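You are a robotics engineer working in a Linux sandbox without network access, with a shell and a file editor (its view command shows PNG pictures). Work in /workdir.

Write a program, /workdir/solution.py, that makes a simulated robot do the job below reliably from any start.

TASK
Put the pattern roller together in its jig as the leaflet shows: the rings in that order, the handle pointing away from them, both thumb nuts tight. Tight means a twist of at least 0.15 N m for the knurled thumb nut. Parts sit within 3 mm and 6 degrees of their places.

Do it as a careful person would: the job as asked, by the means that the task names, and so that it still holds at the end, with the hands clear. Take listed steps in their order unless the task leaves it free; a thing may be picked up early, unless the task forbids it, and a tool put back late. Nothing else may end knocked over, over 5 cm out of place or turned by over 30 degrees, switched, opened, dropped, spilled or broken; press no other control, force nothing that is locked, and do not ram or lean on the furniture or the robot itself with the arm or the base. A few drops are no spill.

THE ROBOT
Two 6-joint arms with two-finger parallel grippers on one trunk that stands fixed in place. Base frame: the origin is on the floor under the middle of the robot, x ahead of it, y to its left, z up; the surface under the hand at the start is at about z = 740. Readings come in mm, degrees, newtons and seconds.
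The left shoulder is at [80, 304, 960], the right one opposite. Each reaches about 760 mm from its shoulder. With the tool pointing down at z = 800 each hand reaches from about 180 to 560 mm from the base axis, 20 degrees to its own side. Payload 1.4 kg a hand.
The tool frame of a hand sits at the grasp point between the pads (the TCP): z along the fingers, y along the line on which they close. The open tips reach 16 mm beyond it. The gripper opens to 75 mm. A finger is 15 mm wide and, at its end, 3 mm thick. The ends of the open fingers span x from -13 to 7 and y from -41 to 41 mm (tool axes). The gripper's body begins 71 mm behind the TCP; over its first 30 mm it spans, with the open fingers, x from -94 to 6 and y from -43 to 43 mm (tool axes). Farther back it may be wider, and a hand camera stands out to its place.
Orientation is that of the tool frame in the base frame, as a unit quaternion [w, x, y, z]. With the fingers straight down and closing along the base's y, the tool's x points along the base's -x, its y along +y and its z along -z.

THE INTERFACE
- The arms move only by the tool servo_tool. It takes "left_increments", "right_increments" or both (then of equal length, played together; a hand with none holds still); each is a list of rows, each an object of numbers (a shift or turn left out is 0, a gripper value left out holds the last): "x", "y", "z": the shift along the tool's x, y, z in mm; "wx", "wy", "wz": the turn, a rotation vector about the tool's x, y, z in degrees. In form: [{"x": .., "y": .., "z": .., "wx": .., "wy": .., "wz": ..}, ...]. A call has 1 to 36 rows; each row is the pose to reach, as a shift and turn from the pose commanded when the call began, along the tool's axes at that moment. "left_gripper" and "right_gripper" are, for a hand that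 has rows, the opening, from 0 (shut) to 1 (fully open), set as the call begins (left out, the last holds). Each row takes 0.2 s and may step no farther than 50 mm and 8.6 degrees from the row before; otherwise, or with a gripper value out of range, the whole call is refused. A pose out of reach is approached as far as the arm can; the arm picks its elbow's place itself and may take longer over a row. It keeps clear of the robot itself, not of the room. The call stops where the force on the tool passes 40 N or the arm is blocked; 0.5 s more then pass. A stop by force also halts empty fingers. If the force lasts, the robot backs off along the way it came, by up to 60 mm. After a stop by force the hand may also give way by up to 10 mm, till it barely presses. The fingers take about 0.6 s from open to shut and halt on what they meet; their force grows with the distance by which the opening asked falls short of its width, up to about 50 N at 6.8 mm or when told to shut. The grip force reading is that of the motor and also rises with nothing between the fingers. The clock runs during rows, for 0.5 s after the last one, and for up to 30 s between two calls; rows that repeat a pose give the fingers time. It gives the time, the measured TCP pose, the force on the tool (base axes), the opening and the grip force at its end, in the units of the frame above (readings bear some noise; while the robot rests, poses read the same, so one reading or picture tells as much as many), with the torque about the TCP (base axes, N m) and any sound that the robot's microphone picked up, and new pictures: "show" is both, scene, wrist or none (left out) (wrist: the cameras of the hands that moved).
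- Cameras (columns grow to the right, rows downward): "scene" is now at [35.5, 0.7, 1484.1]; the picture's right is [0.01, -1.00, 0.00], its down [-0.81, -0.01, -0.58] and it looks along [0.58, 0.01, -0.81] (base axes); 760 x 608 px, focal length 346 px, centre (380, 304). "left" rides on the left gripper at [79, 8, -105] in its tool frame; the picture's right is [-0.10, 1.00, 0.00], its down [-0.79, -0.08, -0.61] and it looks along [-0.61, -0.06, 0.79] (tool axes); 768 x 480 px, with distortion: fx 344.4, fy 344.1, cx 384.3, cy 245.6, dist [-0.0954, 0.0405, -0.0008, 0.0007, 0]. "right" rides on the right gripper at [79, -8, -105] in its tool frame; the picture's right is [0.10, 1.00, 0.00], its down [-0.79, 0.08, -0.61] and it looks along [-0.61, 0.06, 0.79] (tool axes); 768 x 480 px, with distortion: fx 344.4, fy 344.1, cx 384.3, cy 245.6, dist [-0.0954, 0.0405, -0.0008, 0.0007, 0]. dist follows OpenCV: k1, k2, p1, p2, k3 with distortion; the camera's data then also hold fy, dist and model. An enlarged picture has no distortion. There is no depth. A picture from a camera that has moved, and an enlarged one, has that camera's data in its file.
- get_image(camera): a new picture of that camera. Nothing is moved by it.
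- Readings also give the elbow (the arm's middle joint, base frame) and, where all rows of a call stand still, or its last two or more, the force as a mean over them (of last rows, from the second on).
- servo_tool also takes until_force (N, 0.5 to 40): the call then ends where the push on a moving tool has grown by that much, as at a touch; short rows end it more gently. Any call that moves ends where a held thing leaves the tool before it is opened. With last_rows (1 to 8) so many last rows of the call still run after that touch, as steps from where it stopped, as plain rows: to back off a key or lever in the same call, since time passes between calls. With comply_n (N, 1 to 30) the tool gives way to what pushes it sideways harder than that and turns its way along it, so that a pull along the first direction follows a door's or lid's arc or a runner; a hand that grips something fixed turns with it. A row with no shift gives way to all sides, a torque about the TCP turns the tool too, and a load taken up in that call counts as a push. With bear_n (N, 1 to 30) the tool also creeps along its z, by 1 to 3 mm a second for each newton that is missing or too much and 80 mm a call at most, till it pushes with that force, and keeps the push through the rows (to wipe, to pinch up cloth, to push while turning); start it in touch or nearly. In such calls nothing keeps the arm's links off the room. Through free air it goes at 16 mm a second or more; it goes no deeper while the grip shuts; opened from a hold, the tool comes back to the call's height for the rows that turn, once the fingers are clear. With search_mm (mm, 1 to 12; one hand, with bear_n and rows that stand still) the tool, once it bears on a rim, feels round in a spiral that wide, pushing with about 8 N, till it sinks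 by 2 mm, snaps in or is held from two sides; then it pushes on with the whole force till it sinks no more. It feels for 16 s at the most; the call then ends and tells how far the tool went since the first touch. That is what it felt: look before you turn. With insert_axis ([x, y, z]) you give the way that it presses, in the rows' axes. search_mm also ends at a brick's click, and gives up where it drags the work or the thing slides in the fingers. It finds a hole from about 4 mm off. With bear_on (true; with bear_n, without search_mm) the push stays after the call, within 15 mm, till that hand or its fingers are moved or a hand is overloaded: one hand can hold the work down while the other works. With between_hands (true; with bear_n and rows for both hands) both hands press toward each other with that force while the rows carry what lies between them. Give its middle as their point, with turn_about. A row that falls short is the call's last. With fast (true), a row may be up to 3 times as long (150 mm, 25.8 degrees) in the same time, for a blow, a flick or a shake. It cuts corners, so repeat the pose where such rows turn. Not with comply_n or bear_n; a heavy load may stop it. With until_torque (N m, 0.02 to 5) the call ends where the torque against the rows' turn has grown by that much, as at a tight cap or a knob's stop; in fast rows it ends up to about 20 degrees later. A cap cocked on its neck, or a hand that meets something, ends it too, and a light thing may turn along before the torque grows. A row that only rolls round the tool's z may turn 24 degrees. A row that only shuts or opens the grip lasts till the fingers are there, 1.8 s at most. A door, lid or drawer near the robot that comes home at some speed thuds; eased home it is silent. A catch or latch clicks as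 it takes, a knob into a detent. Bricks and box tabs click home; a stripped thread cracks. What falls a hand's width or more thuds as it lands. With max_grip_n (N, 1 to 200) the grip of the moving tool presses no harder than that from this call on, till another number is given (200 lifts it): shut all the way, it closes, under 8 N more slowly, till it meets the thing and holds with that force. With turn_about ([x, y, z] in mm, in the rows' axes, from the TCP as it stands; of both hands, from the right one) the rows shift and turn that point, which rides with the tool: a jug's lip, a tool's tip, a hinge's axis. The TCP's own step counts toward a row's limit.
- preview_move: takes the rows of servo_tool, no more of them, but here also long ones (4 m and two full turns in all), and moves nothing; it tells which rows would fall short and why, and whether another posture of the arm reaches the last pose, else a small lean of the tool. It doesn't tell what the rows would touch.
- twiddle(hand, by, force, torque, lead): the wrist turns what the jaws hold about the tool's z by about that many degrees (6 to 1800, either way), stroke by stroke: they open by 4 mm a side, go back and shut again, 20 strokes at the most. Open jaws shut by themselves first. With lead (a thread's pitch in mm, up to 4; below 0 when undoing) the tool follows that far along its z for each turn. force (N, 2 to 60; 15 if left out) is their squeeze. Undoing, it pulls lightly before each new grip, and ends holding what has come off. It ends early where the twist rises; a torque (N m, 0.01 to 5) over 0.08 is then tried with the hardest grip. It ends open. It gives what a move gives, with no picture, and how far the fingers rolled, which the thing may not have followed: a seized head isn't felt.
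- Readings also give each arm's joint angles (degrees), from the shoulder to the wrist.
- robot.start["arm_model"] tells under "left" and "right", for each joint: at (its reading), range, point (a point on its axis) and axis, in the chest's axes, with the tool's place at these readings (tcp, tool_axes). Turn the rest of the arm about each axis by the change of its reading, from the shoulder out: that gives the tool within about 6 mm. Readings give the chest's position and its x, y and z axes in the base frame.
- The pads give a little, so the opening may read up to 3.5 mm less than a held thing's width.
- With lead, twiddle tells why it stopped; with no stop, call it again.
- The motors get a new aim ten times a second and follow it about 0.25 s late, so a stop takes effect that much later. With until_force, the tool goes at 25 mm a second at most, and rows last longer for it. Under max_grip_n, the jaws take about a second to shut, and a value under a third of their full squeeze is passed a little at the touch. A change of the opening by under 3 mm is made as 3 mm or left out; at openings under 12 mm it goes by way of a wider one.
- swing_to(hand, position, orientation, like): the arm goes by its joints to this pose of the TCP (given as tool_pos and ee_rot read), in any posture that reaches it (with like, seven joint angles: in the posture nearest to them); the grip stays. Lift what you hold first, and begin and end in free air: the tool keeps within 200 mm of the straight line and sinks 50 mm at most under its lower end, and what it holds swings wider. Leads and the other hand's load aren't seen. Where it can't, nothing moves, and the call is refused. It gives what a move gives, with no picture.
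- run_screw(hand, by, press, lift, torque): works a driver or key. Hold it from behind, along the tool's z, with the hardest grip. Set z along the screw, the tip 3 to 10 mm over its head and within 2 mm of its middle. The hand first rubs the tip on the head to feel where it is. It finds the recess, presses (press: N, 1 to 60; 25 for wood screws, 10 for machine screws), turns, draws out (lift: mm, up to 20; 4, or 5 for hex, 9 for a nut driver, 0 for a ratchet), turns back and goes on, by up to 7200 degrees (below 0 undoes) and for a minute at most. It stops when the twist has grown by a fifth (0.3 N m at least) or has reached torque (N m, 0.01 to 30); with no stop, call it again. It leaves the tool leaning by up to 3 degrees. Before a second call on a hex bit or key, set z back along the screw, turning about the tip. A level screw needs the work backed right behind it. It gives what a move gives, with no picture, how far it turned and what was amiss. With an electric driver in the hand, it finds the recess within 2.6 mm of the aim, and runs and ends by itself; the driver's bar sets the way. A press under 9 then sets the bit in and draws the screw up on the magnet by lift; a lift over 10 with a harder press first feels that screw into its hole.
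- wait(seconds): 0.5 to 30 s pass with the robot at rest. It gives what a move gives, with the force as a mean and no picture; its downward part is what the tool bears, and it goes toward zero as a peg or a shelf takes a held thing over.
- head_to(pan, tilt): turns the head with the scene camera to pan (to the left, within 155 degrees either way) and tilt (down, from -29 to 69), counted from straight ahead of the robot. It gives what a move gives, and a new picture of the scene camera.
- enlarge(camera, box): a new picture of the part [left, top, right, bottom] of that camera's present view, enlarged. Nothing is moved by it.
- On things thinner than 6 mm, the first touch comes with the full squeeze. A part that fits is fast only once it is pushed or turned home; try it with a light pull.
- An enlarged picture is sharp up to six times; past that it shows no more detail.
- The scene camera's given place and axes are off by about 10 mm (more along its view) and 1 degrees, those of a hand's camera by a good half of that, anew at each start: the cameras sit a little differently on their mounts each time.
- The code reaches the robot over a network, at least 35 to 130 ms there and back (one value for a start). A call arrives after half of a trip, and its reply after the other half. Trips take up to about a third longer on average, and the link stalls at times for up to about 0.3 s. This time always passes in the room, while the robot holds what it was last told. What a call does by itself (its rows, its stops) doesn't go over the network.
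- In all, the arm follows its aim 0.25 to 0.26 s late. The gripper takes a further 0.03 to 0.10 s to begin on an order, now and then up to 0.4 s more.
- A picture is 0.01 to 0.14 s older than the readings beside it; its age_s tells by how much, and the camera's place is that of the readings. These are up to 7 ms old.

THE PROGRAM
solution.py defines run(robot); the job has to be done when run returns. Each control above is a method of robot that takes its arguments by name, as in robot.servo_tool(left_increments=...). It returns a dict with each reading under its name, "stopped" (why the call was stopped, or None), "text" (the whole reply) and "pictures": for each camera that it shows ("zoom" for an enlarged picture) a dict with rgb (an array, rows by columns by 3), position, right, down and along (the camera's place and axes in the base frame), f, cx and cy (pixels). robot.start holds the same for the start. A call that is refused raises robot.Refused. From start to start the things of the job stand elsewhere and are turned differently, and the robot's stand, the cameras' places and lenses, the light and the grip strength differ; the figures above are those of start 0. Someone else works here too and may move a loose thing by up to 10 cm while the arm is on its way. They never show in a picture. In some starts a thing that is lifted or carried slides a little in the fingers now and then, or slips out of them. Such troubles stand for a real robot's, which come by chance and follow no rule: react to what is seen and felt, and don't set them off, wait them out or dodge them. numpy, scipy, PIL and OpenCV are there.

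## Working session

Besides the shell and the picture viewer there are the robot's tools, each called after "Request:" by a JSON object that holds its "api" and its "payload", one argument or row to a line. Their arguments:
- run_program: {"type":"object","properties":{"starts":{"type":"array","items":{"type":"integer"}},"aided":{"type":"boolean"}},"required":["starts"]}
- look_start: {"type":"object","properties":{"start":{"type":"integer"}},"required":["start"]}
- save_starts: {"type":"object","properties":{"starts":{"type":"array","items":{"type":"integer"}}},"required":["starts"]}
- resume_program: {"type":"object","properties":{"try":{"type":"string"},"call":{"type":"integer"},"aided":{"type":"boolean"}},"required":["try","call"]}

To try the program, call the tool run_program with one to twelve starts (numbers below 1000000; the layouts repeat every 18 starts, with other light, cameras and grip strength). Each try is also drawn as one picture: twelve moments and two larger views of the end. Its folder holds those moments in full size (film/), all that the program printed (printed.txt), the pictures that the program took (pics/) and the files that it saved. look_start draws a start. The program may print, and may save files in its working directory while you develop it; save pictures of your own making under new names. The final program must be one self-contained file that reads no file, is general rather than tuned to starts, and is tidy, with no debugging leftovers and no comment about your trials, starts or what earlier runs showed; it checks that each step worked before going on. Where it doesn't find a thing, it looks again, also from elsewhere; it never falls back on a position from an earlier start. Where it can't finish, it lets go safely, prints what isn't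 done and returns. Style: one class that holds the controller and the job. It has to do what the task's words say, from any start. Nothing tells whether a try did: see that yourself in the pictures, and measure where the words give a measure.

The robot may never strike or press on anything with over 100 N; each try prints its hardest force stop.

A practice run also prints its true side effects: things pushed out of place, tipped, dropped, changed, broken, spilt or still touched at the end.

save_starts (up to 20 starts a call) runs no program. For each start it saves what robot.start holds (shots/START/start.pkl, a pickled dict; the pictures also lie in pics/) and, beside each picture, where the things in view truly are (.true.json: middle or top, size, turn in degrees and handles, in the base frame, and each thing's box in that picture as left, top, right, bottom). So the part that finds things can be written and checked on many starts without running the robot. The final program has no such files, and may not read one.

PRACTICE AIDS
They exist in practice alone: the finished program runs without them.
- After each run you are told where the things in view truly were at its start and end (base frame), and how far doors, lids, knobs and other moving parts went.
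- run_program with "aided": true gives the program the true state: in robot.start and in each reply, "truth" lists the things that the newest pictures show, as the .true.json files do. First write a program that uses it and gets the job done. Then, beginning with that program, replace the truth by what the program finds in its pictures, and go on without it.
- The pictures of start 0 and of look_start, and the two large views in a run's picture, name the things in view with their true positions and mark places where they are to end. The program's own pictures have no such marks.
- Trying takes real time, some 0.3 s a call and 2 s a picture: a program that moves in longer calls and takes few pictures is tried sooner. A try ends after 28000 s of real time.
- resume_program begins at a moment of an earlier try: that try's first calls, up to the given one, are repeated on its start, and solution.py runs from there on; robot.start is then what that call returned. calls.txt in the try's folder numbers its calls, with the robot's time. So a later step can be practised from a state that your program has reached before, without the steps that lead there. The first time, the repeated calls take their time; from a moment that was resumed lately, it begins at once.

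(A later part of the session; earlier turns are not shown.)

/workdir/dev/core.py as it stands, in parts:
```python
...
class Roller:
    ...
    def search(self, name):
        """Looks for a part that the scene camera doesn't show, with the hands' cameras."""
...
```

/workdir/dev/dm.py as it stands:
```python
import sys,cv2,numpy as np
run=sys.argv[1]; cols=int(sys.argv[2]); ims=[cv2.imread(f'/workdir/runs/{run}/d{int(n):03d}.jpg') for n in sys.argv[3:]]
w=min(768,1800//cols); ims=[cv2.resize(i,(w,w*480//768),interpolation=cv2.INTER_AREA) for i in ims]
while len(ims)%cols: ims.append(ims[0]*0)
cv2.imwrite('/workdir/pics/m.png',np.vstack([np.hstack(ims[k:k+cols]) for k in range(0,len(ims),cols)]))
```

Request:
{"api": "run_program", "payload": {
  "starts": [0,1,2,3,4,7,8,9,14],
  "aided": true
}}

```text
start 0: the program ran to its end; ended at 1024 s after 1034 calls; force stops 0; side effects: none; picture: runs/026_start0/film.png
truly, at the start (base frame, mm): white bush middle [335.0, 240.0, 756.0], turned -90.0 degrees; teal pattern ring middle [554.0, 357.0, 760.0], turned 101.0 degrees; yellow pattern ring middle [467.0, 230.0, 760.0], turned -115.0 degrees; pink pattern ring middle [328.0, 321.0, 760.0], turned -123.0 degrees; pink pattern ring middle [390.0, 245.0, 760.0], turned 171.0 degrees; teal pattern ring middle [534.0, 458.0, 760.0], turned 172.0 degrees; yellow pattern ring middle [395.0, 340.0, 760.0], turned -90.0 degrees; white bush middle [556.0, 156.0, 756.0], turned -52.0 degrees; black sleeve middle [394.0, -157.0, 774.0], turned -148.0 degrees; black sleeve middle [503.0, -193.0, 774.0], turned 90.0 degrees; wooden handle middle [306.0, -98.0, 764.0], turned 158.0 degrees; side plate middle [400.0, -80.0, 761.0], turned -87.0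 degrees; knurled thumb nut middle [313.0, 169.0, 759.0], turned -179.0 degrees; knurled thumb nut middle [379.0, 50.0, 759.0], turned -16.0 degrees; roller frame middle [470.0, 140.0, 823.0], turned -90.0 degrees; roller project board middle [435.0, 120.0, 753.0], turned -90.0 degrees
truly, at the end (base frame, mm): white bush middle [471.0, 165.0, 764.0], turned -128.0 degrees; teal pattern ring middle [471.0, 165.0, 840.0], turned 41.0 degrees; yellow pattern ring middle [471.0, 165.0, 856.0], turned -106.0 degrees; pink pattern ring middle [471.0, 165.0, 824.0], turned 176.0 degrees; pink pattern ring middle [470.0, 165.0, 808.0], turned -171.0 degrees; teal pattern ring middle [470.0, 165.0, 776.0], turned 91.0 degrees; yellow pattern ring middle [471.0, 165.0, 792.0], turned -171.0 degrees; white bush middle [471.0, 165.0, 868.0], turned -42.0 degrees; black sleeve middle [469.0, 115.0, 782.0], turned -43.0 degrees; black sleeve middle [470.0, 115.0, 851.0], turned -88.0 degrees; wooden handle middle [469.0, 64.0, 815.0], turned -91.0 degrees; side plate middle [470.0, 140.0, 877.0], turned -90.0 degrees; knurled thumb nut middle [470.0, 115.0, 893.0], turned -47.0 degrees; knurled thumb nut middle [470.0, 165.0, 893.0], turned 90.0 degrees
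Step 9, yellow ring: it won't go over the rod
The roller is put together and both nuts are tight.

start 1: the program ran to its end; ended at 609 s after 649 calls; force stops 0; side effects: pb teal is still touched; picture: runs/026_start1/film.png
truly, at the start (base frame, mm): white bush middle [469.0, 100.0, 756.0], turned 20.0 degrees; teal pattern ring middle [326.0, 278.0, 756.0], turned -107.0 degrees; yellow pattern ring middle [354.0, 24.0, 760.0], turned -10.0 degrees; pink pattern ring middle [460.0, 241.0, 760.0], turned -61.0 degrees; pink pattern ring middle [612.0, 118.0, 760.0], turned -93.0 degrees; teal pattern ring middle [568.0, 367.0, 760.0], turned 51.0 degrees; yellow pattern ring middle [316.0, 187.0, 754.0], turned 7.0 degrees; white bush middle [390.0, -115.0, 756.0], turned 57.0 degrees; black sleeve middle [326.0, -147.0, 762.0], turned 111.0 degrees; black sleeve middle [447.0, -270.0, 774.0], turned 129.0 degrees; wooden handle middle [565.0, -306.0, 764.0], turned -147.0 degrees; side plate middle [450.0, -180.0, 761.0], turned -87.0 degrees; knurled thumb nut middle [667.0, -219.0, 747.0], turned 11.0 degrees; knurled thumb nut middle [447.0, 35.0, 759.0], turned 80.0 degrees; roller project board middle [485.0, 20.0, 753.0], turned -90.0 degrees; roller frame middle [520.0, 40.0, 823.0], turned -90.0 degrees
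truly, at the end (base frame, mm): white bush middle [469.0, 100.0, 756.0], turned 20.0 degrees; teal pattern ring middle [522.0, 66.0, 910.0], turned -59.0 degrees; yellow pattern ring middle [520.0, 65.0, 792.0], turned -84.0 degrees; pink pattern ring middle [520.0, 65.0, 808.0], turned -123.0 degrees; pink pattern ring middle [520.0, 65.0, 824.0], turned -125.0 degrees; teal pattern ring middle [520.0, 65.0, 776.0], turned -79.0 degrees; yellow pattern ring middle [316.0, 187.0, 754.0], turned 7.0 degrees; white bush middle [520.0, 65.0, 764.0], turned -12.0 degrees; black sleeve middle [519.0, 15.0, 782.0], turned -175.0 degrees; black sleeve middle [447.0, -270.0, 774.0], turned 129.0 degrees; wooden handle middle [519.0, -36.0, 815.0], turned -91.0 degrees; side plate middle [450.0, -180.0, 761.0], turned -87.0 degrees; knurled thumb nut middle [667.0, -219.0, 747.0], turned 11.0 degrees; knurled thumb nut middle [447.0, 35.0, 759.0], turned 80.0 degrees; roller frame middle [520.0, 40.0, 823.0], turned -91.0 degrees; roller project board middle [485.0, 20.0, 753.0], turned -90.0 degrees
Step 3, teal ring: it won't go over the rod
Step 8, teal ring: it won't go over the rod
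Step 8, teal ring: there is no place to lay it down
Step 8, teal ring: there is no place to lay it down
Clearing the hands: there is no place to lay it down
Not done: teal ring, yellow ring, bush, sleeve, plate, nut, nut.

start 2: the program ran to its end; ended at 793 s after 777 calls; force stops 0; side effects: none; picture: runs/026_start2/film.png
truly, at the start (base frame, mm): white bush middle [347.0, 44.0, 756.0], turned -63.0 degrees; teal pattern ring middle [405.0, 297.0, 760.0], turned -84.0 degrees; yellow pattern ring middle [564.0, 84.0, 760.0], turned 172.0 degrees; pink pattern ring middle [418.0, 172.0, 760.0], turned -50.0 degrees; pink pattern ring middle [417.0, 94.0, 760.0], turned -95.0 degrees; teal pattern ring middle [515.0, 320.0, 760.0], turned 144.0 degrees; yellow pattern ring middle [318.0, 169.0, 760.0], turned 36.0 degrees; white bush middle [563.0, -19.0, 756.0], turned 143.0 degrees; black sleeve middle [398.0, -314.0, 774.0], turned -41.0 degrees; black sleeve middle [349.0, -236.0, 774.0], turned 29.0 degrees; wooden handle middle [508.0, -204.0, 764.0], turned -120.0 degrees; side plate middle [400.0, -230.0, 761.0], turned -87.0 degrees; knurled thumb nut middle [427.0, -105.0, 759.0], turned 40.0 degrees; knurled thumb nut middle [487.0, -87.0, 759.0], turned -4.0 degrees; roller frame middle [470.0, -10.0, 823.0], turned -90.0 degrees; roller project board middle [435.0, -30.0, 753.0], turned -90.0 degrees
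truly, at the end (base frame, mm): white bush middle [470.0, 15.0, 764.0], turned -151.0 degrees; teal pattern ring middle [470.0, 16.0, 776.0], turned -171.0 degrees; yellow pattern ring middle [470.0, 16.0, 792.0], turned 87.0 degrees; pink pattern ring middle [470.0, 15.0, 824.0], turned -130.0 degrees; pink pattern ring middle [470.0, 16.0, 808.0], turned 177.0 degrees; teal pattern ring middle [470.0, 15.0, 840.0], turned 53.0 degrees; yellow pattern ring middle [471.0, 15.0, 856.0], turned -54.0 degrees; white bush middle [470.0, 15.0, 868.0], turned 122.0 degrees; black sleeve middle [470.0, -35.0, 851.0], turned -10.0 degrees; black sleeve middle [470.0, -34.0, 782.0], turned 24.0 degrees; wooden handle middle [469.0, -86.0, 815.0], turned -90.0 degrees; side plate middle [470.0, -10.0, 877.0], turned -91.0 degrees; knurled thumb nut middle [470.0, -35.0, 893.0], turned 133.0 degrees; knurled thumb nut middle [470.0, 15.0, 893.0], turned -147.0 degrees
The roller is put together and both nuts are tight.

start 3: the program ran to its end; ended at 680 s after 655 calls; force stops 0; side effects: none; picture: runs/026_start3/film.png
truly, at the start (base frame, mm): white bush middle [441.0, 29.0, 756.0], turned -75.0 degrees; teal pattern ring middle [254.0, 181.0, 760.0], turned 116.0 degrees; yellow pattern ring middle [495.0, 71.0, 760.0], turned -155.0 degrees; pink pattern ring middle [408.0, 127.0, 760.0], turned -95.0 degrees; pink pattern ring middle [341.0, 11.0, 760.0], turned 104.0 degrees; teal pattern ring middle [528.0, 217.0, 760.0], turned -21.0 degrees; yellow pattern ring middle [216.0, 91.0, 754.0], turned -34.0 degrees; white bush middle [463.0, -57.0, 756.0], turned 107.0 degrees; black sleeve middle [454.0, -304.0, 774.0], turned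 -48.0 degrees; black sleeve middle [451.0, -345.0, 774.0], turned 144.0 degrees; wooden handle middle [491.0, -420.0, 764.0], turned 33.0 degrees; side plate middle [350.0, -280.0, 761.0], turned -87.0 degrees; knurled thumb nut middle [527.0, -184.0, 759.0], turned -56.0 degrees; knurled thumb nut middle [342.0, -202.0, 759.0], turned -131.0 degrees; roller frame middle [420.0, -60.0, 823.0], turned -90.0 degrees; roller project board middle [385.0, -80.0, 753.0], turned -90.0 degrees
truly, at the end (base frame, mm): white bush middle [421.0, -35.0, 764.0], turned 25.0 degrees; teal pattern ring middle [420.0, -35.0, 776.0], turned 114.0 degrees; yellow pattern ring middle [420.0, -35.0, 792.0], turned 113.0 degrees; pink pattern ring middle [420.0, -35.0, 824.0], turned -166.0 degrees; pink pattern ring middle [420.0, -35.0, 808.0], turned 154.0 degrees; teal pattern ring middle [420.0, -35.0, 840.0], turned -80.0 degrees; yellow pattern ring middle [420.0, -35.0, 856.0], turned -74.0 degrees; white bush middle [420.0, -35.0, 868.0], turned 80.0 degrees; black sleeve middle [420.0, -85.0, 782.0], turned -117.0 degrees; black sleeve middle [420.0, -85.0, 851.0], turned 119.0 degrees; wooden handle middle [419.0, -136.0, 815.0], turned -91.0 degrees; side plate middle [420.0, -60.0, 877.0], turned -90.0 degrees; knurled thumb nut middle [420.0, -85.0, 893.0], turned -95.0 degrees; knurled thumb nut middle [420.0, -35.0, 893.0], turned -43.0 degrees; spotted cloth middle [582.0, 421.0, 755.0], its own corners [[718.0, 491.0, 741.0], [503.0, 501.0, 741.0], [455.0, 343.0, 741.0], [698.0, 354.0, 742.0]], 38% lying open; teal t-shirt middle [579.0, -596.0, 772.0], its own corners (two of the hem, then the upper outer ends) [[492.0, -603.0, 742.0], [564.0, -591.0, 741.0],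 [624.0, -694.0, 741.0], [520.0, -520.0, 741.0]], the middle of its top edge [666.0, -619.0, 742.0], 21% lying open
The roller is put together and both nuts are tight.

start 4: the program ran to its end; ended at 878 s after 878 calls; force stops 0; side effects: none; picture: runs/026_start4/film.png
truly, at the start (base frame, mm): white bush middle [513.0, 175.0, 756.0], turned -178.0 degrees; teal pattern ring middle [382.0, 357.0, 760.0], turned -18.0 degrees; yellow pattern ring middle [353.0, 68.0, 760.0], turned -35.0 degrees; pink pattern ring middle [503.0, 289.0, 760.0], turned -132.0 degrees; pink pattern ring middle [617.0, 220.0, 760.0], turned 78.0 degrees; yellow pattern ring middle [349.0, 267.0, 760.0], turned 179.0 degrees; white bush middle [599.0, 46.0, 756.0], turned 137.0 degrees; black sleeve middle [600.0, -280.0, 774.0], turned 124.0 degrees; black sleeve middle [456.0, -198.0, 774.0], turned -114.0 degrees; wooden handle middle [510.0, -131.0, 764.0], turned -93.0 degrees; side plate middle [450.0, -130.0, 761.0], turned -87.0 degrees; knurled thumb nut middle [571.0, -45.0, 759.0], turned -35.0 degrees; knurled thumb nut middle [625.0, -87.0, 759.0], turned -143.0 degrees; roller frame middle [520.0, 90.0, 823.0], turned -90.0 degrees; roller project board middle [485.0, 70.0, 753.0], turned -90.0 degrees
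truly, at the end (base frame, mm): white bush middle [520.0, 115.0, 764.0], turned -175.0 degrees; teal pattern ring middle [520.0, 115.0, 840.0], turned -79.0 degrees; yellow pattern ring middle [520.0, 115.0, 856.0], turned -96.0 degrees; pink pattern ring middle [520.0, 115.0, 808.0], turned -116.0 degrees; pink pattern ring middle [520.0, 115.0, 824.0], turned 7.0 degrees; teal pattern ring middle [520.0, 115.0, 776.0], turned -164.0 degrees; yellow pattern ring middle [520.0, 115.0, 792.0], turned 106.0 degrees; white bush middle [520.0, 115.0, 868.0], turned -54.0 degrees; black sleeve middle [519.0, 65.0, 851.0], turned 136.0 degrees; black sleeve middle [520.0, 65.0, 782.0], turned -83.0 degrees; wooden handle middle [519.0, 14.0, 815.0], turned -91.0 degrees; side plate middle [520.0, 90.0, 877.0], turned -91.0 degrees; knurled thumb nut middle [520.0, 65.0, 893.0], turned 69.0 degrees; knurled thumb nut middle [520.0, 115.0, 893.0], turned 42.0 degrees
The roller is put together and both nuts are tight.

start 7: the program ran to its end; ended at 468 s after 439 calls; force stops 0; side effects: pb handle is still touched; picture: runs/026_start7/film.png
truly, at the start (base frame, mm): white bush middle [336.0, 51.0, 756.0], turned -164.0 degrees; teal pattern ring middle [477.0, 314.0, 760.0], turned -19.0 degrees; yellow pattern ring middle [604.0, 58.0, 760.0], turned 163.0 degrees; pink pattern ring middle [546.0, 125.0, 760.0], turned 77.0 degrees; pink pattern ring middle [450.0, 110.0, 760.0], turned -90.0 degrees; teal pattern ring middle [555.0, 323.0, 760.0], turned -73.0 degrees; yellow pattern ring middle [376.0, 153.0, 760.0], turned -82.0 degrees; white bush middle [535.0, -108.0, 756.0], turned 166.0 degrees; black sleeve middle [402.0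, -290.0, 774.0], turned -67.0 degrees; black sleeve middle [597.0, -328.0, 774.0], turned 93.0 degrees; wooden handle middle [572.0, -204.0, 764.0], turned 5.0 degrees; side plate middle [450.0, -230.0, 761.0], turned -87.0 degrees; knurled thumb nut middle [369.0, -33.0, 759.0], turned -77.0 degrees; knurled thumb nut middle [584.0, -126.0, 759.0], turned -39.0 degrees; roller frame middle [520.0, -10.0, 823.0], turned -90.0 degrees; roller project board middle [485.0, -30.0, 753.0], turned -90.0 degrees
truly, at the end (base frame, mm): white bush middle [520.0, 15.0, 764.0], turned -54.0 degrees; teal pattern ring middle [477.0, 314.0, 760.0], turned -19.0 degrees; yellow pattern ring middle [604.0, 58.0, 760.0], turned 163.0 degrees; pink pattern ring middle [520.0, 15.0, 808.0], turned 18.0 degrees; pink pattern ring middle [450.0, 110.0, 760.0], turned -90.0 degrees; teal pattern ring middle [520.0, 15.0, 776.0], turned 145.0 degrees; yellow pattern ring middle [520.0, 15.0, 792.0], turned -142.0 degrees; white bush middle [533.0, -367.0, 756.0], turned 72.0 degrees; black sleeve middle [520.0, -35.0, 782.0], turned -68.0 degrees; black sleeve middle [597.0, -328.0, 774.0], turned 93.0 degrees; wooden handle middle [573.0, -206.0, 863.0], turned 5.0 degrees; side plate middle [450.0, -230.0, 761.0], turned -87.0 degrees; knurled thumb nut middle [369.0, -33.0, 759.0], turned -77.0 degrees; knurled thumb nut middle [584.0, -126.0, 759.0], turned -39.0 degrees; roller frame middle [520.0, -10.0, 823.0], turned -90.0 degrees; roller project board middle [485.0, -30.0, 753.0], turned -90.0 degrees
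Step 6, handle: there is no place to lay it down
Step 6, handle: there is no place to lay it down
Step 6, handle: there is no place to lay it down
Clearing the hands: there is no place to lay it down
Not done: handle, pink ring, teal ring, yellow ring, bush, sleeve, plate, nut, nut.

start 8: the program ran to its end; ended at 872 s after 879 calls; force stops 0; side effects: none; picture: runs/026_start8/film.png
truly, at the start (base frame, mm): white bush middle [461.0, 165.0, 756.0], turned 72.0 degrees; teal pattern ring middle [363.0, 411.0, 756.0], turned 51.0 degrees; yellow pattern ring middle [559.0, 190.0, 760.0], turned 53.0 degrees; pink pattern ring middle [466.0, 228.0, 760.0], turned -166.0 degrees; pink pattern ring middle [521.0, 107.0, 760.0], turned -2.0 degrees; teal pattern ring middle [459.0, 383.0, 760.0], turned 168.0 degrees; yellow pattern ring middle [278.0, 213.0, 757.0], turned 60.0 degrees; white bush middle [504.0, -38.0, 756.0], turned -153.0 degrees; black sleeve middle [315.0, -235.0, 774.0], turned 92.0 degrees; black sleeve middle [540.0, -146.0, 774.0], turned 84.0 degrees; wooden handle middle [479.0, -258.0, 764.0], turned 58.0 degrees; side plate middle [400.0, -180.0, 761.0], turned -87.0 degrees; knurled thumb nut middle [537.0, -104.0, 759.0], turned 68.0 degrees; knurled thumb nut middle [325.0, 13.0, 759.0], turned -92.0 degrees; roller frame middle [470.0, 40.0, 823.0], turned -90.0 degrees; roller project board middle [435.0, 20.0, 753.0], turned -90.0 degrees
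truly, at the end (base frame, mm): white bush middle [471.0, 65.0, 764.0], turned -22.0 degrees; teal pattern ring middle [470.0, 65.0, 840.0], turned -131.0 degrees; yellow pattern ring middle [471.0, 65.0, 792.0], turned -28.0 degrees; pink pattern ring middle [470.0, 65.0, 808.0], turned 125.0 degrees; pink pattern ring middle [470.0, 65.0, 824.0], turned 26.0 degrees; teal pattern ring middle [470.0, 66.0, 776.0], turned 47.0 degrees; yellow pattern ring middle [470.0, 65.0, 856.0], turned -118.0 degrees; white bush middle [470.0, 65.0, 868.0], turned 88.0 degrees; black sleeve middle [470.0, 15.0, 851.0], turned -37.0 degrees; black sleeve middle [470.0, 15.0, 782.0], turned 81.0 degrees; wooden handle middle [469.0, -36.0, 815.0], turned -91.0 degrees; side plate middle [470.0, 39.0, 877.0], turned -90.0 degrees; knurled thumb nut middle [470.0, 15.0, 893.0], turned -101.0 degrees; knurled thumb nut middle [470.0, 65.0, 893.0], turned 53.0 degrees
Step 5, pink ring: it is not where it was
The roller is put together and both nuts are tight.

start 9: the program ran to its end; ended at 693 s after 734 calls; force stops 0; side effects: none; picture: runs/026_start9/film.png
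truly, at the start (base frame, mm): white bush middle [559.0, 215.0, 756.0], turned 131.0 degrees; teal pattern ring middle [507.0, 436.0, 760.0], turned -73.0 degrees; yellow pattern ring middle [511.0, 149.0, 760.0], turned -90.0 degrees; pink pattern ring middle [577.0, 277.0, 760.0], turned 85.0 degrees; pink pattern ring middle [619.0, 207.0, 760.0], turned -128.0 degrees; teal pattern ring middle [420.0, 431.0, 760.0], turned 139.0 degrees; yellow pattern ring middle [439.0, 283.0, 760.0], turned 53.0 degrees; white bush middle [622.0, 77.0, 756.0], turned 31.0 degrees; black sleeve middle [438.0, -138.0, 774.0], turned -144.0 degrees; black sleeve middle [429.0, -90.0, 774.0], turned -49.0 degrees; wooden handle middle [358.0, -119.0, 752.0], turned -92.0 degrees; side plate middle [500.0, -130.0, 761.0], turned -87.0 degrees; knurled thumb nut middle [562.0, -67.0, 759.0], turned 77.0 degrees; knurled thumb nut middle [663.0, -61.0, 759.0], turned -117.0 degrees; roller frame middle [570.0, 90.0, 823.0], turned -90.0 degrees; roller project board middle [535.0, 70.0, 753.0], turned -90.0 degrees
truly, at the end (base frame, mm): white bush middle [571.0, 114.0, 764.0], turned 122.0 degrees; teal pattern ring middle [571.0, 115.0, 776.0], turned -133.0 degrees; yellow pattern ring middle [571.0, 114.0, 856.0], turned -90.0 degrees; pink pattern ring middle [571.0, 115.0, 824.0], turned 116.0 degrees; pink pattern ring middle [571.0, 115.0, 808.0], turned -128.0 degrees; teal pattern ring middle [570.0, 115.0, 840.0], turned 135.0 degrees; yellow pattern ring middle [571.0, 115.0, 792.0], turned 3.0 degrees; white bush middle [622.0, 77.0, 756.0], turned 31.0 degrees; black sleeve middle [438.0, -138.0, 774.0], turned -144.0 degrees; black sleeve middle [570.0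, 64.0, 782.0], turned -46.0 degrees; wooden handle middle [570.0, 14.0, 815.0], turned -90.0 degrees; side plate middle [500.0, -130.0, 761.0], turned -87.0 degrees; knurled thumb nut middle [562.0, -67.0, 759.0], turned 77.0 degrees; knurled thumb nut middle [663.0, -61.0, 759.0], turned -117.0 degrees
Step 8, teal ring: it won't go over the rod
Step 10, bush: no hand can take it to its seat
Step 10, bush: no hand can take it to its seat
Step 10, bush: no hand can take it to its seat
Not done: bush, sleeve, plate, nut, nut.

start 14: the program ran to its end; ended at 457 s after 431 calls; force stops 0; side effects: none; picture: runs/026_start14/film.png
truly, at the start (base frame, mm): white bush middle [476.0, 144.0, 756.0], turned 34.0 degrees; teal pattern ring middle [357.0, 432.0, 760.0], turned 30.0 degrees; yellow pattern ring middle [241.0, 143.0, 760.0], turned 178.0 degrees; pink pattern ring middle [468.0, 280.0, 760.0], turned 37.0 degrees; pink pattern ring middle [237.0, 49.0, 760.0], turned 174.0 degrees; teal pattern ring middle [480.0, 384.0, 760.0], turned 124.0 degrees; yellow pattern ring middle [229.0, 290.0, 758.0], turned 78.0 degrees; white bush middle [326.0, 138.0, 756.0], turned 89.0 degrees; black sleeve middle [284.0, -202.0, 774.0], turned -146.0 degrees; black sleeve middle [300.0, -81.0, 774.0], turned -142.0 degrees; wooden handle middle [410.0, -131.0, 764.0], turned -93.0 degrees; side plate middle [350.0, -130.0, 761.0], turned -87.0 degrees; knurled thumb nut middle [304.0, 51.0, 759.0], turned -117.0 degrees; knurled thumb nut middle [290.0, -2.0, 759.0], turned -111.0 degrees; roller frame middle [420.0, 90.0, 823.0], turned -90.0 degrees; roller project board middle [385.0, 70.0, 753.0], turned -90.0 degrees
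truly, at the end (base frame, mm): teal pattern ring middle [421.0, 115.0, 776.0], turned -61.0 degrees; yellow pattern ring middle [420.0, 116.0, 792.0], turned 178.0 degrees; pink pattern ring middle [420.0, 116.0, 808.0], turned -54.0 degrees; pink pattern ring middle [420.0, 115.0, 824.0], turned 105.0 degrees; teal pattern ring middle [420.0, 115.0, 840.0], turned 36.0 degrees; yellow pattern ring middle [229.0, 290.0, 758.0], turned 78.0 degrees; white bush middle [420.0, 116.0, 764.0], turned 107.0 degrees; black sleeve middle [284.0, -202.0, 774.0], turned -146.0 degrees; black sleeve middle [420.0, 65.0, 782.0], turned -132.0 degrees; wooden handle middle [420.0, 14.0, 815.0], turned -90.0 degrees; side plate middle [350.0, -130.0, 761.0], turned -87.0 degrees; knurled thumb nut middle [304.0, 51.0, 759.0], turned -117.0 degrees; knurled thumb nut middle [290.0, -2.0, 759.0], turned -111.0 degrees; teal t-shirt middle [579.0, -446.0, 772.0], its own corners (two of the hem, then the upper outer ends) [[491.0, -453.0, 742.0], [564.0, -441.0, 741.0], [624.0, -544.0, 741.0], [520.0, -370.0, 741.0]], the middle of its top edge [666.0, -469.0, 742.0], 21% lying open
Step 9, yellow ring: no hand can take it to its seat
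Step 9, yellow ring: no hand can take it to its seat
Step 9, yellow ring: no hand can take it to its seat
Not done: yellow ring, bush, sleeve, plate, nut, nut.
```

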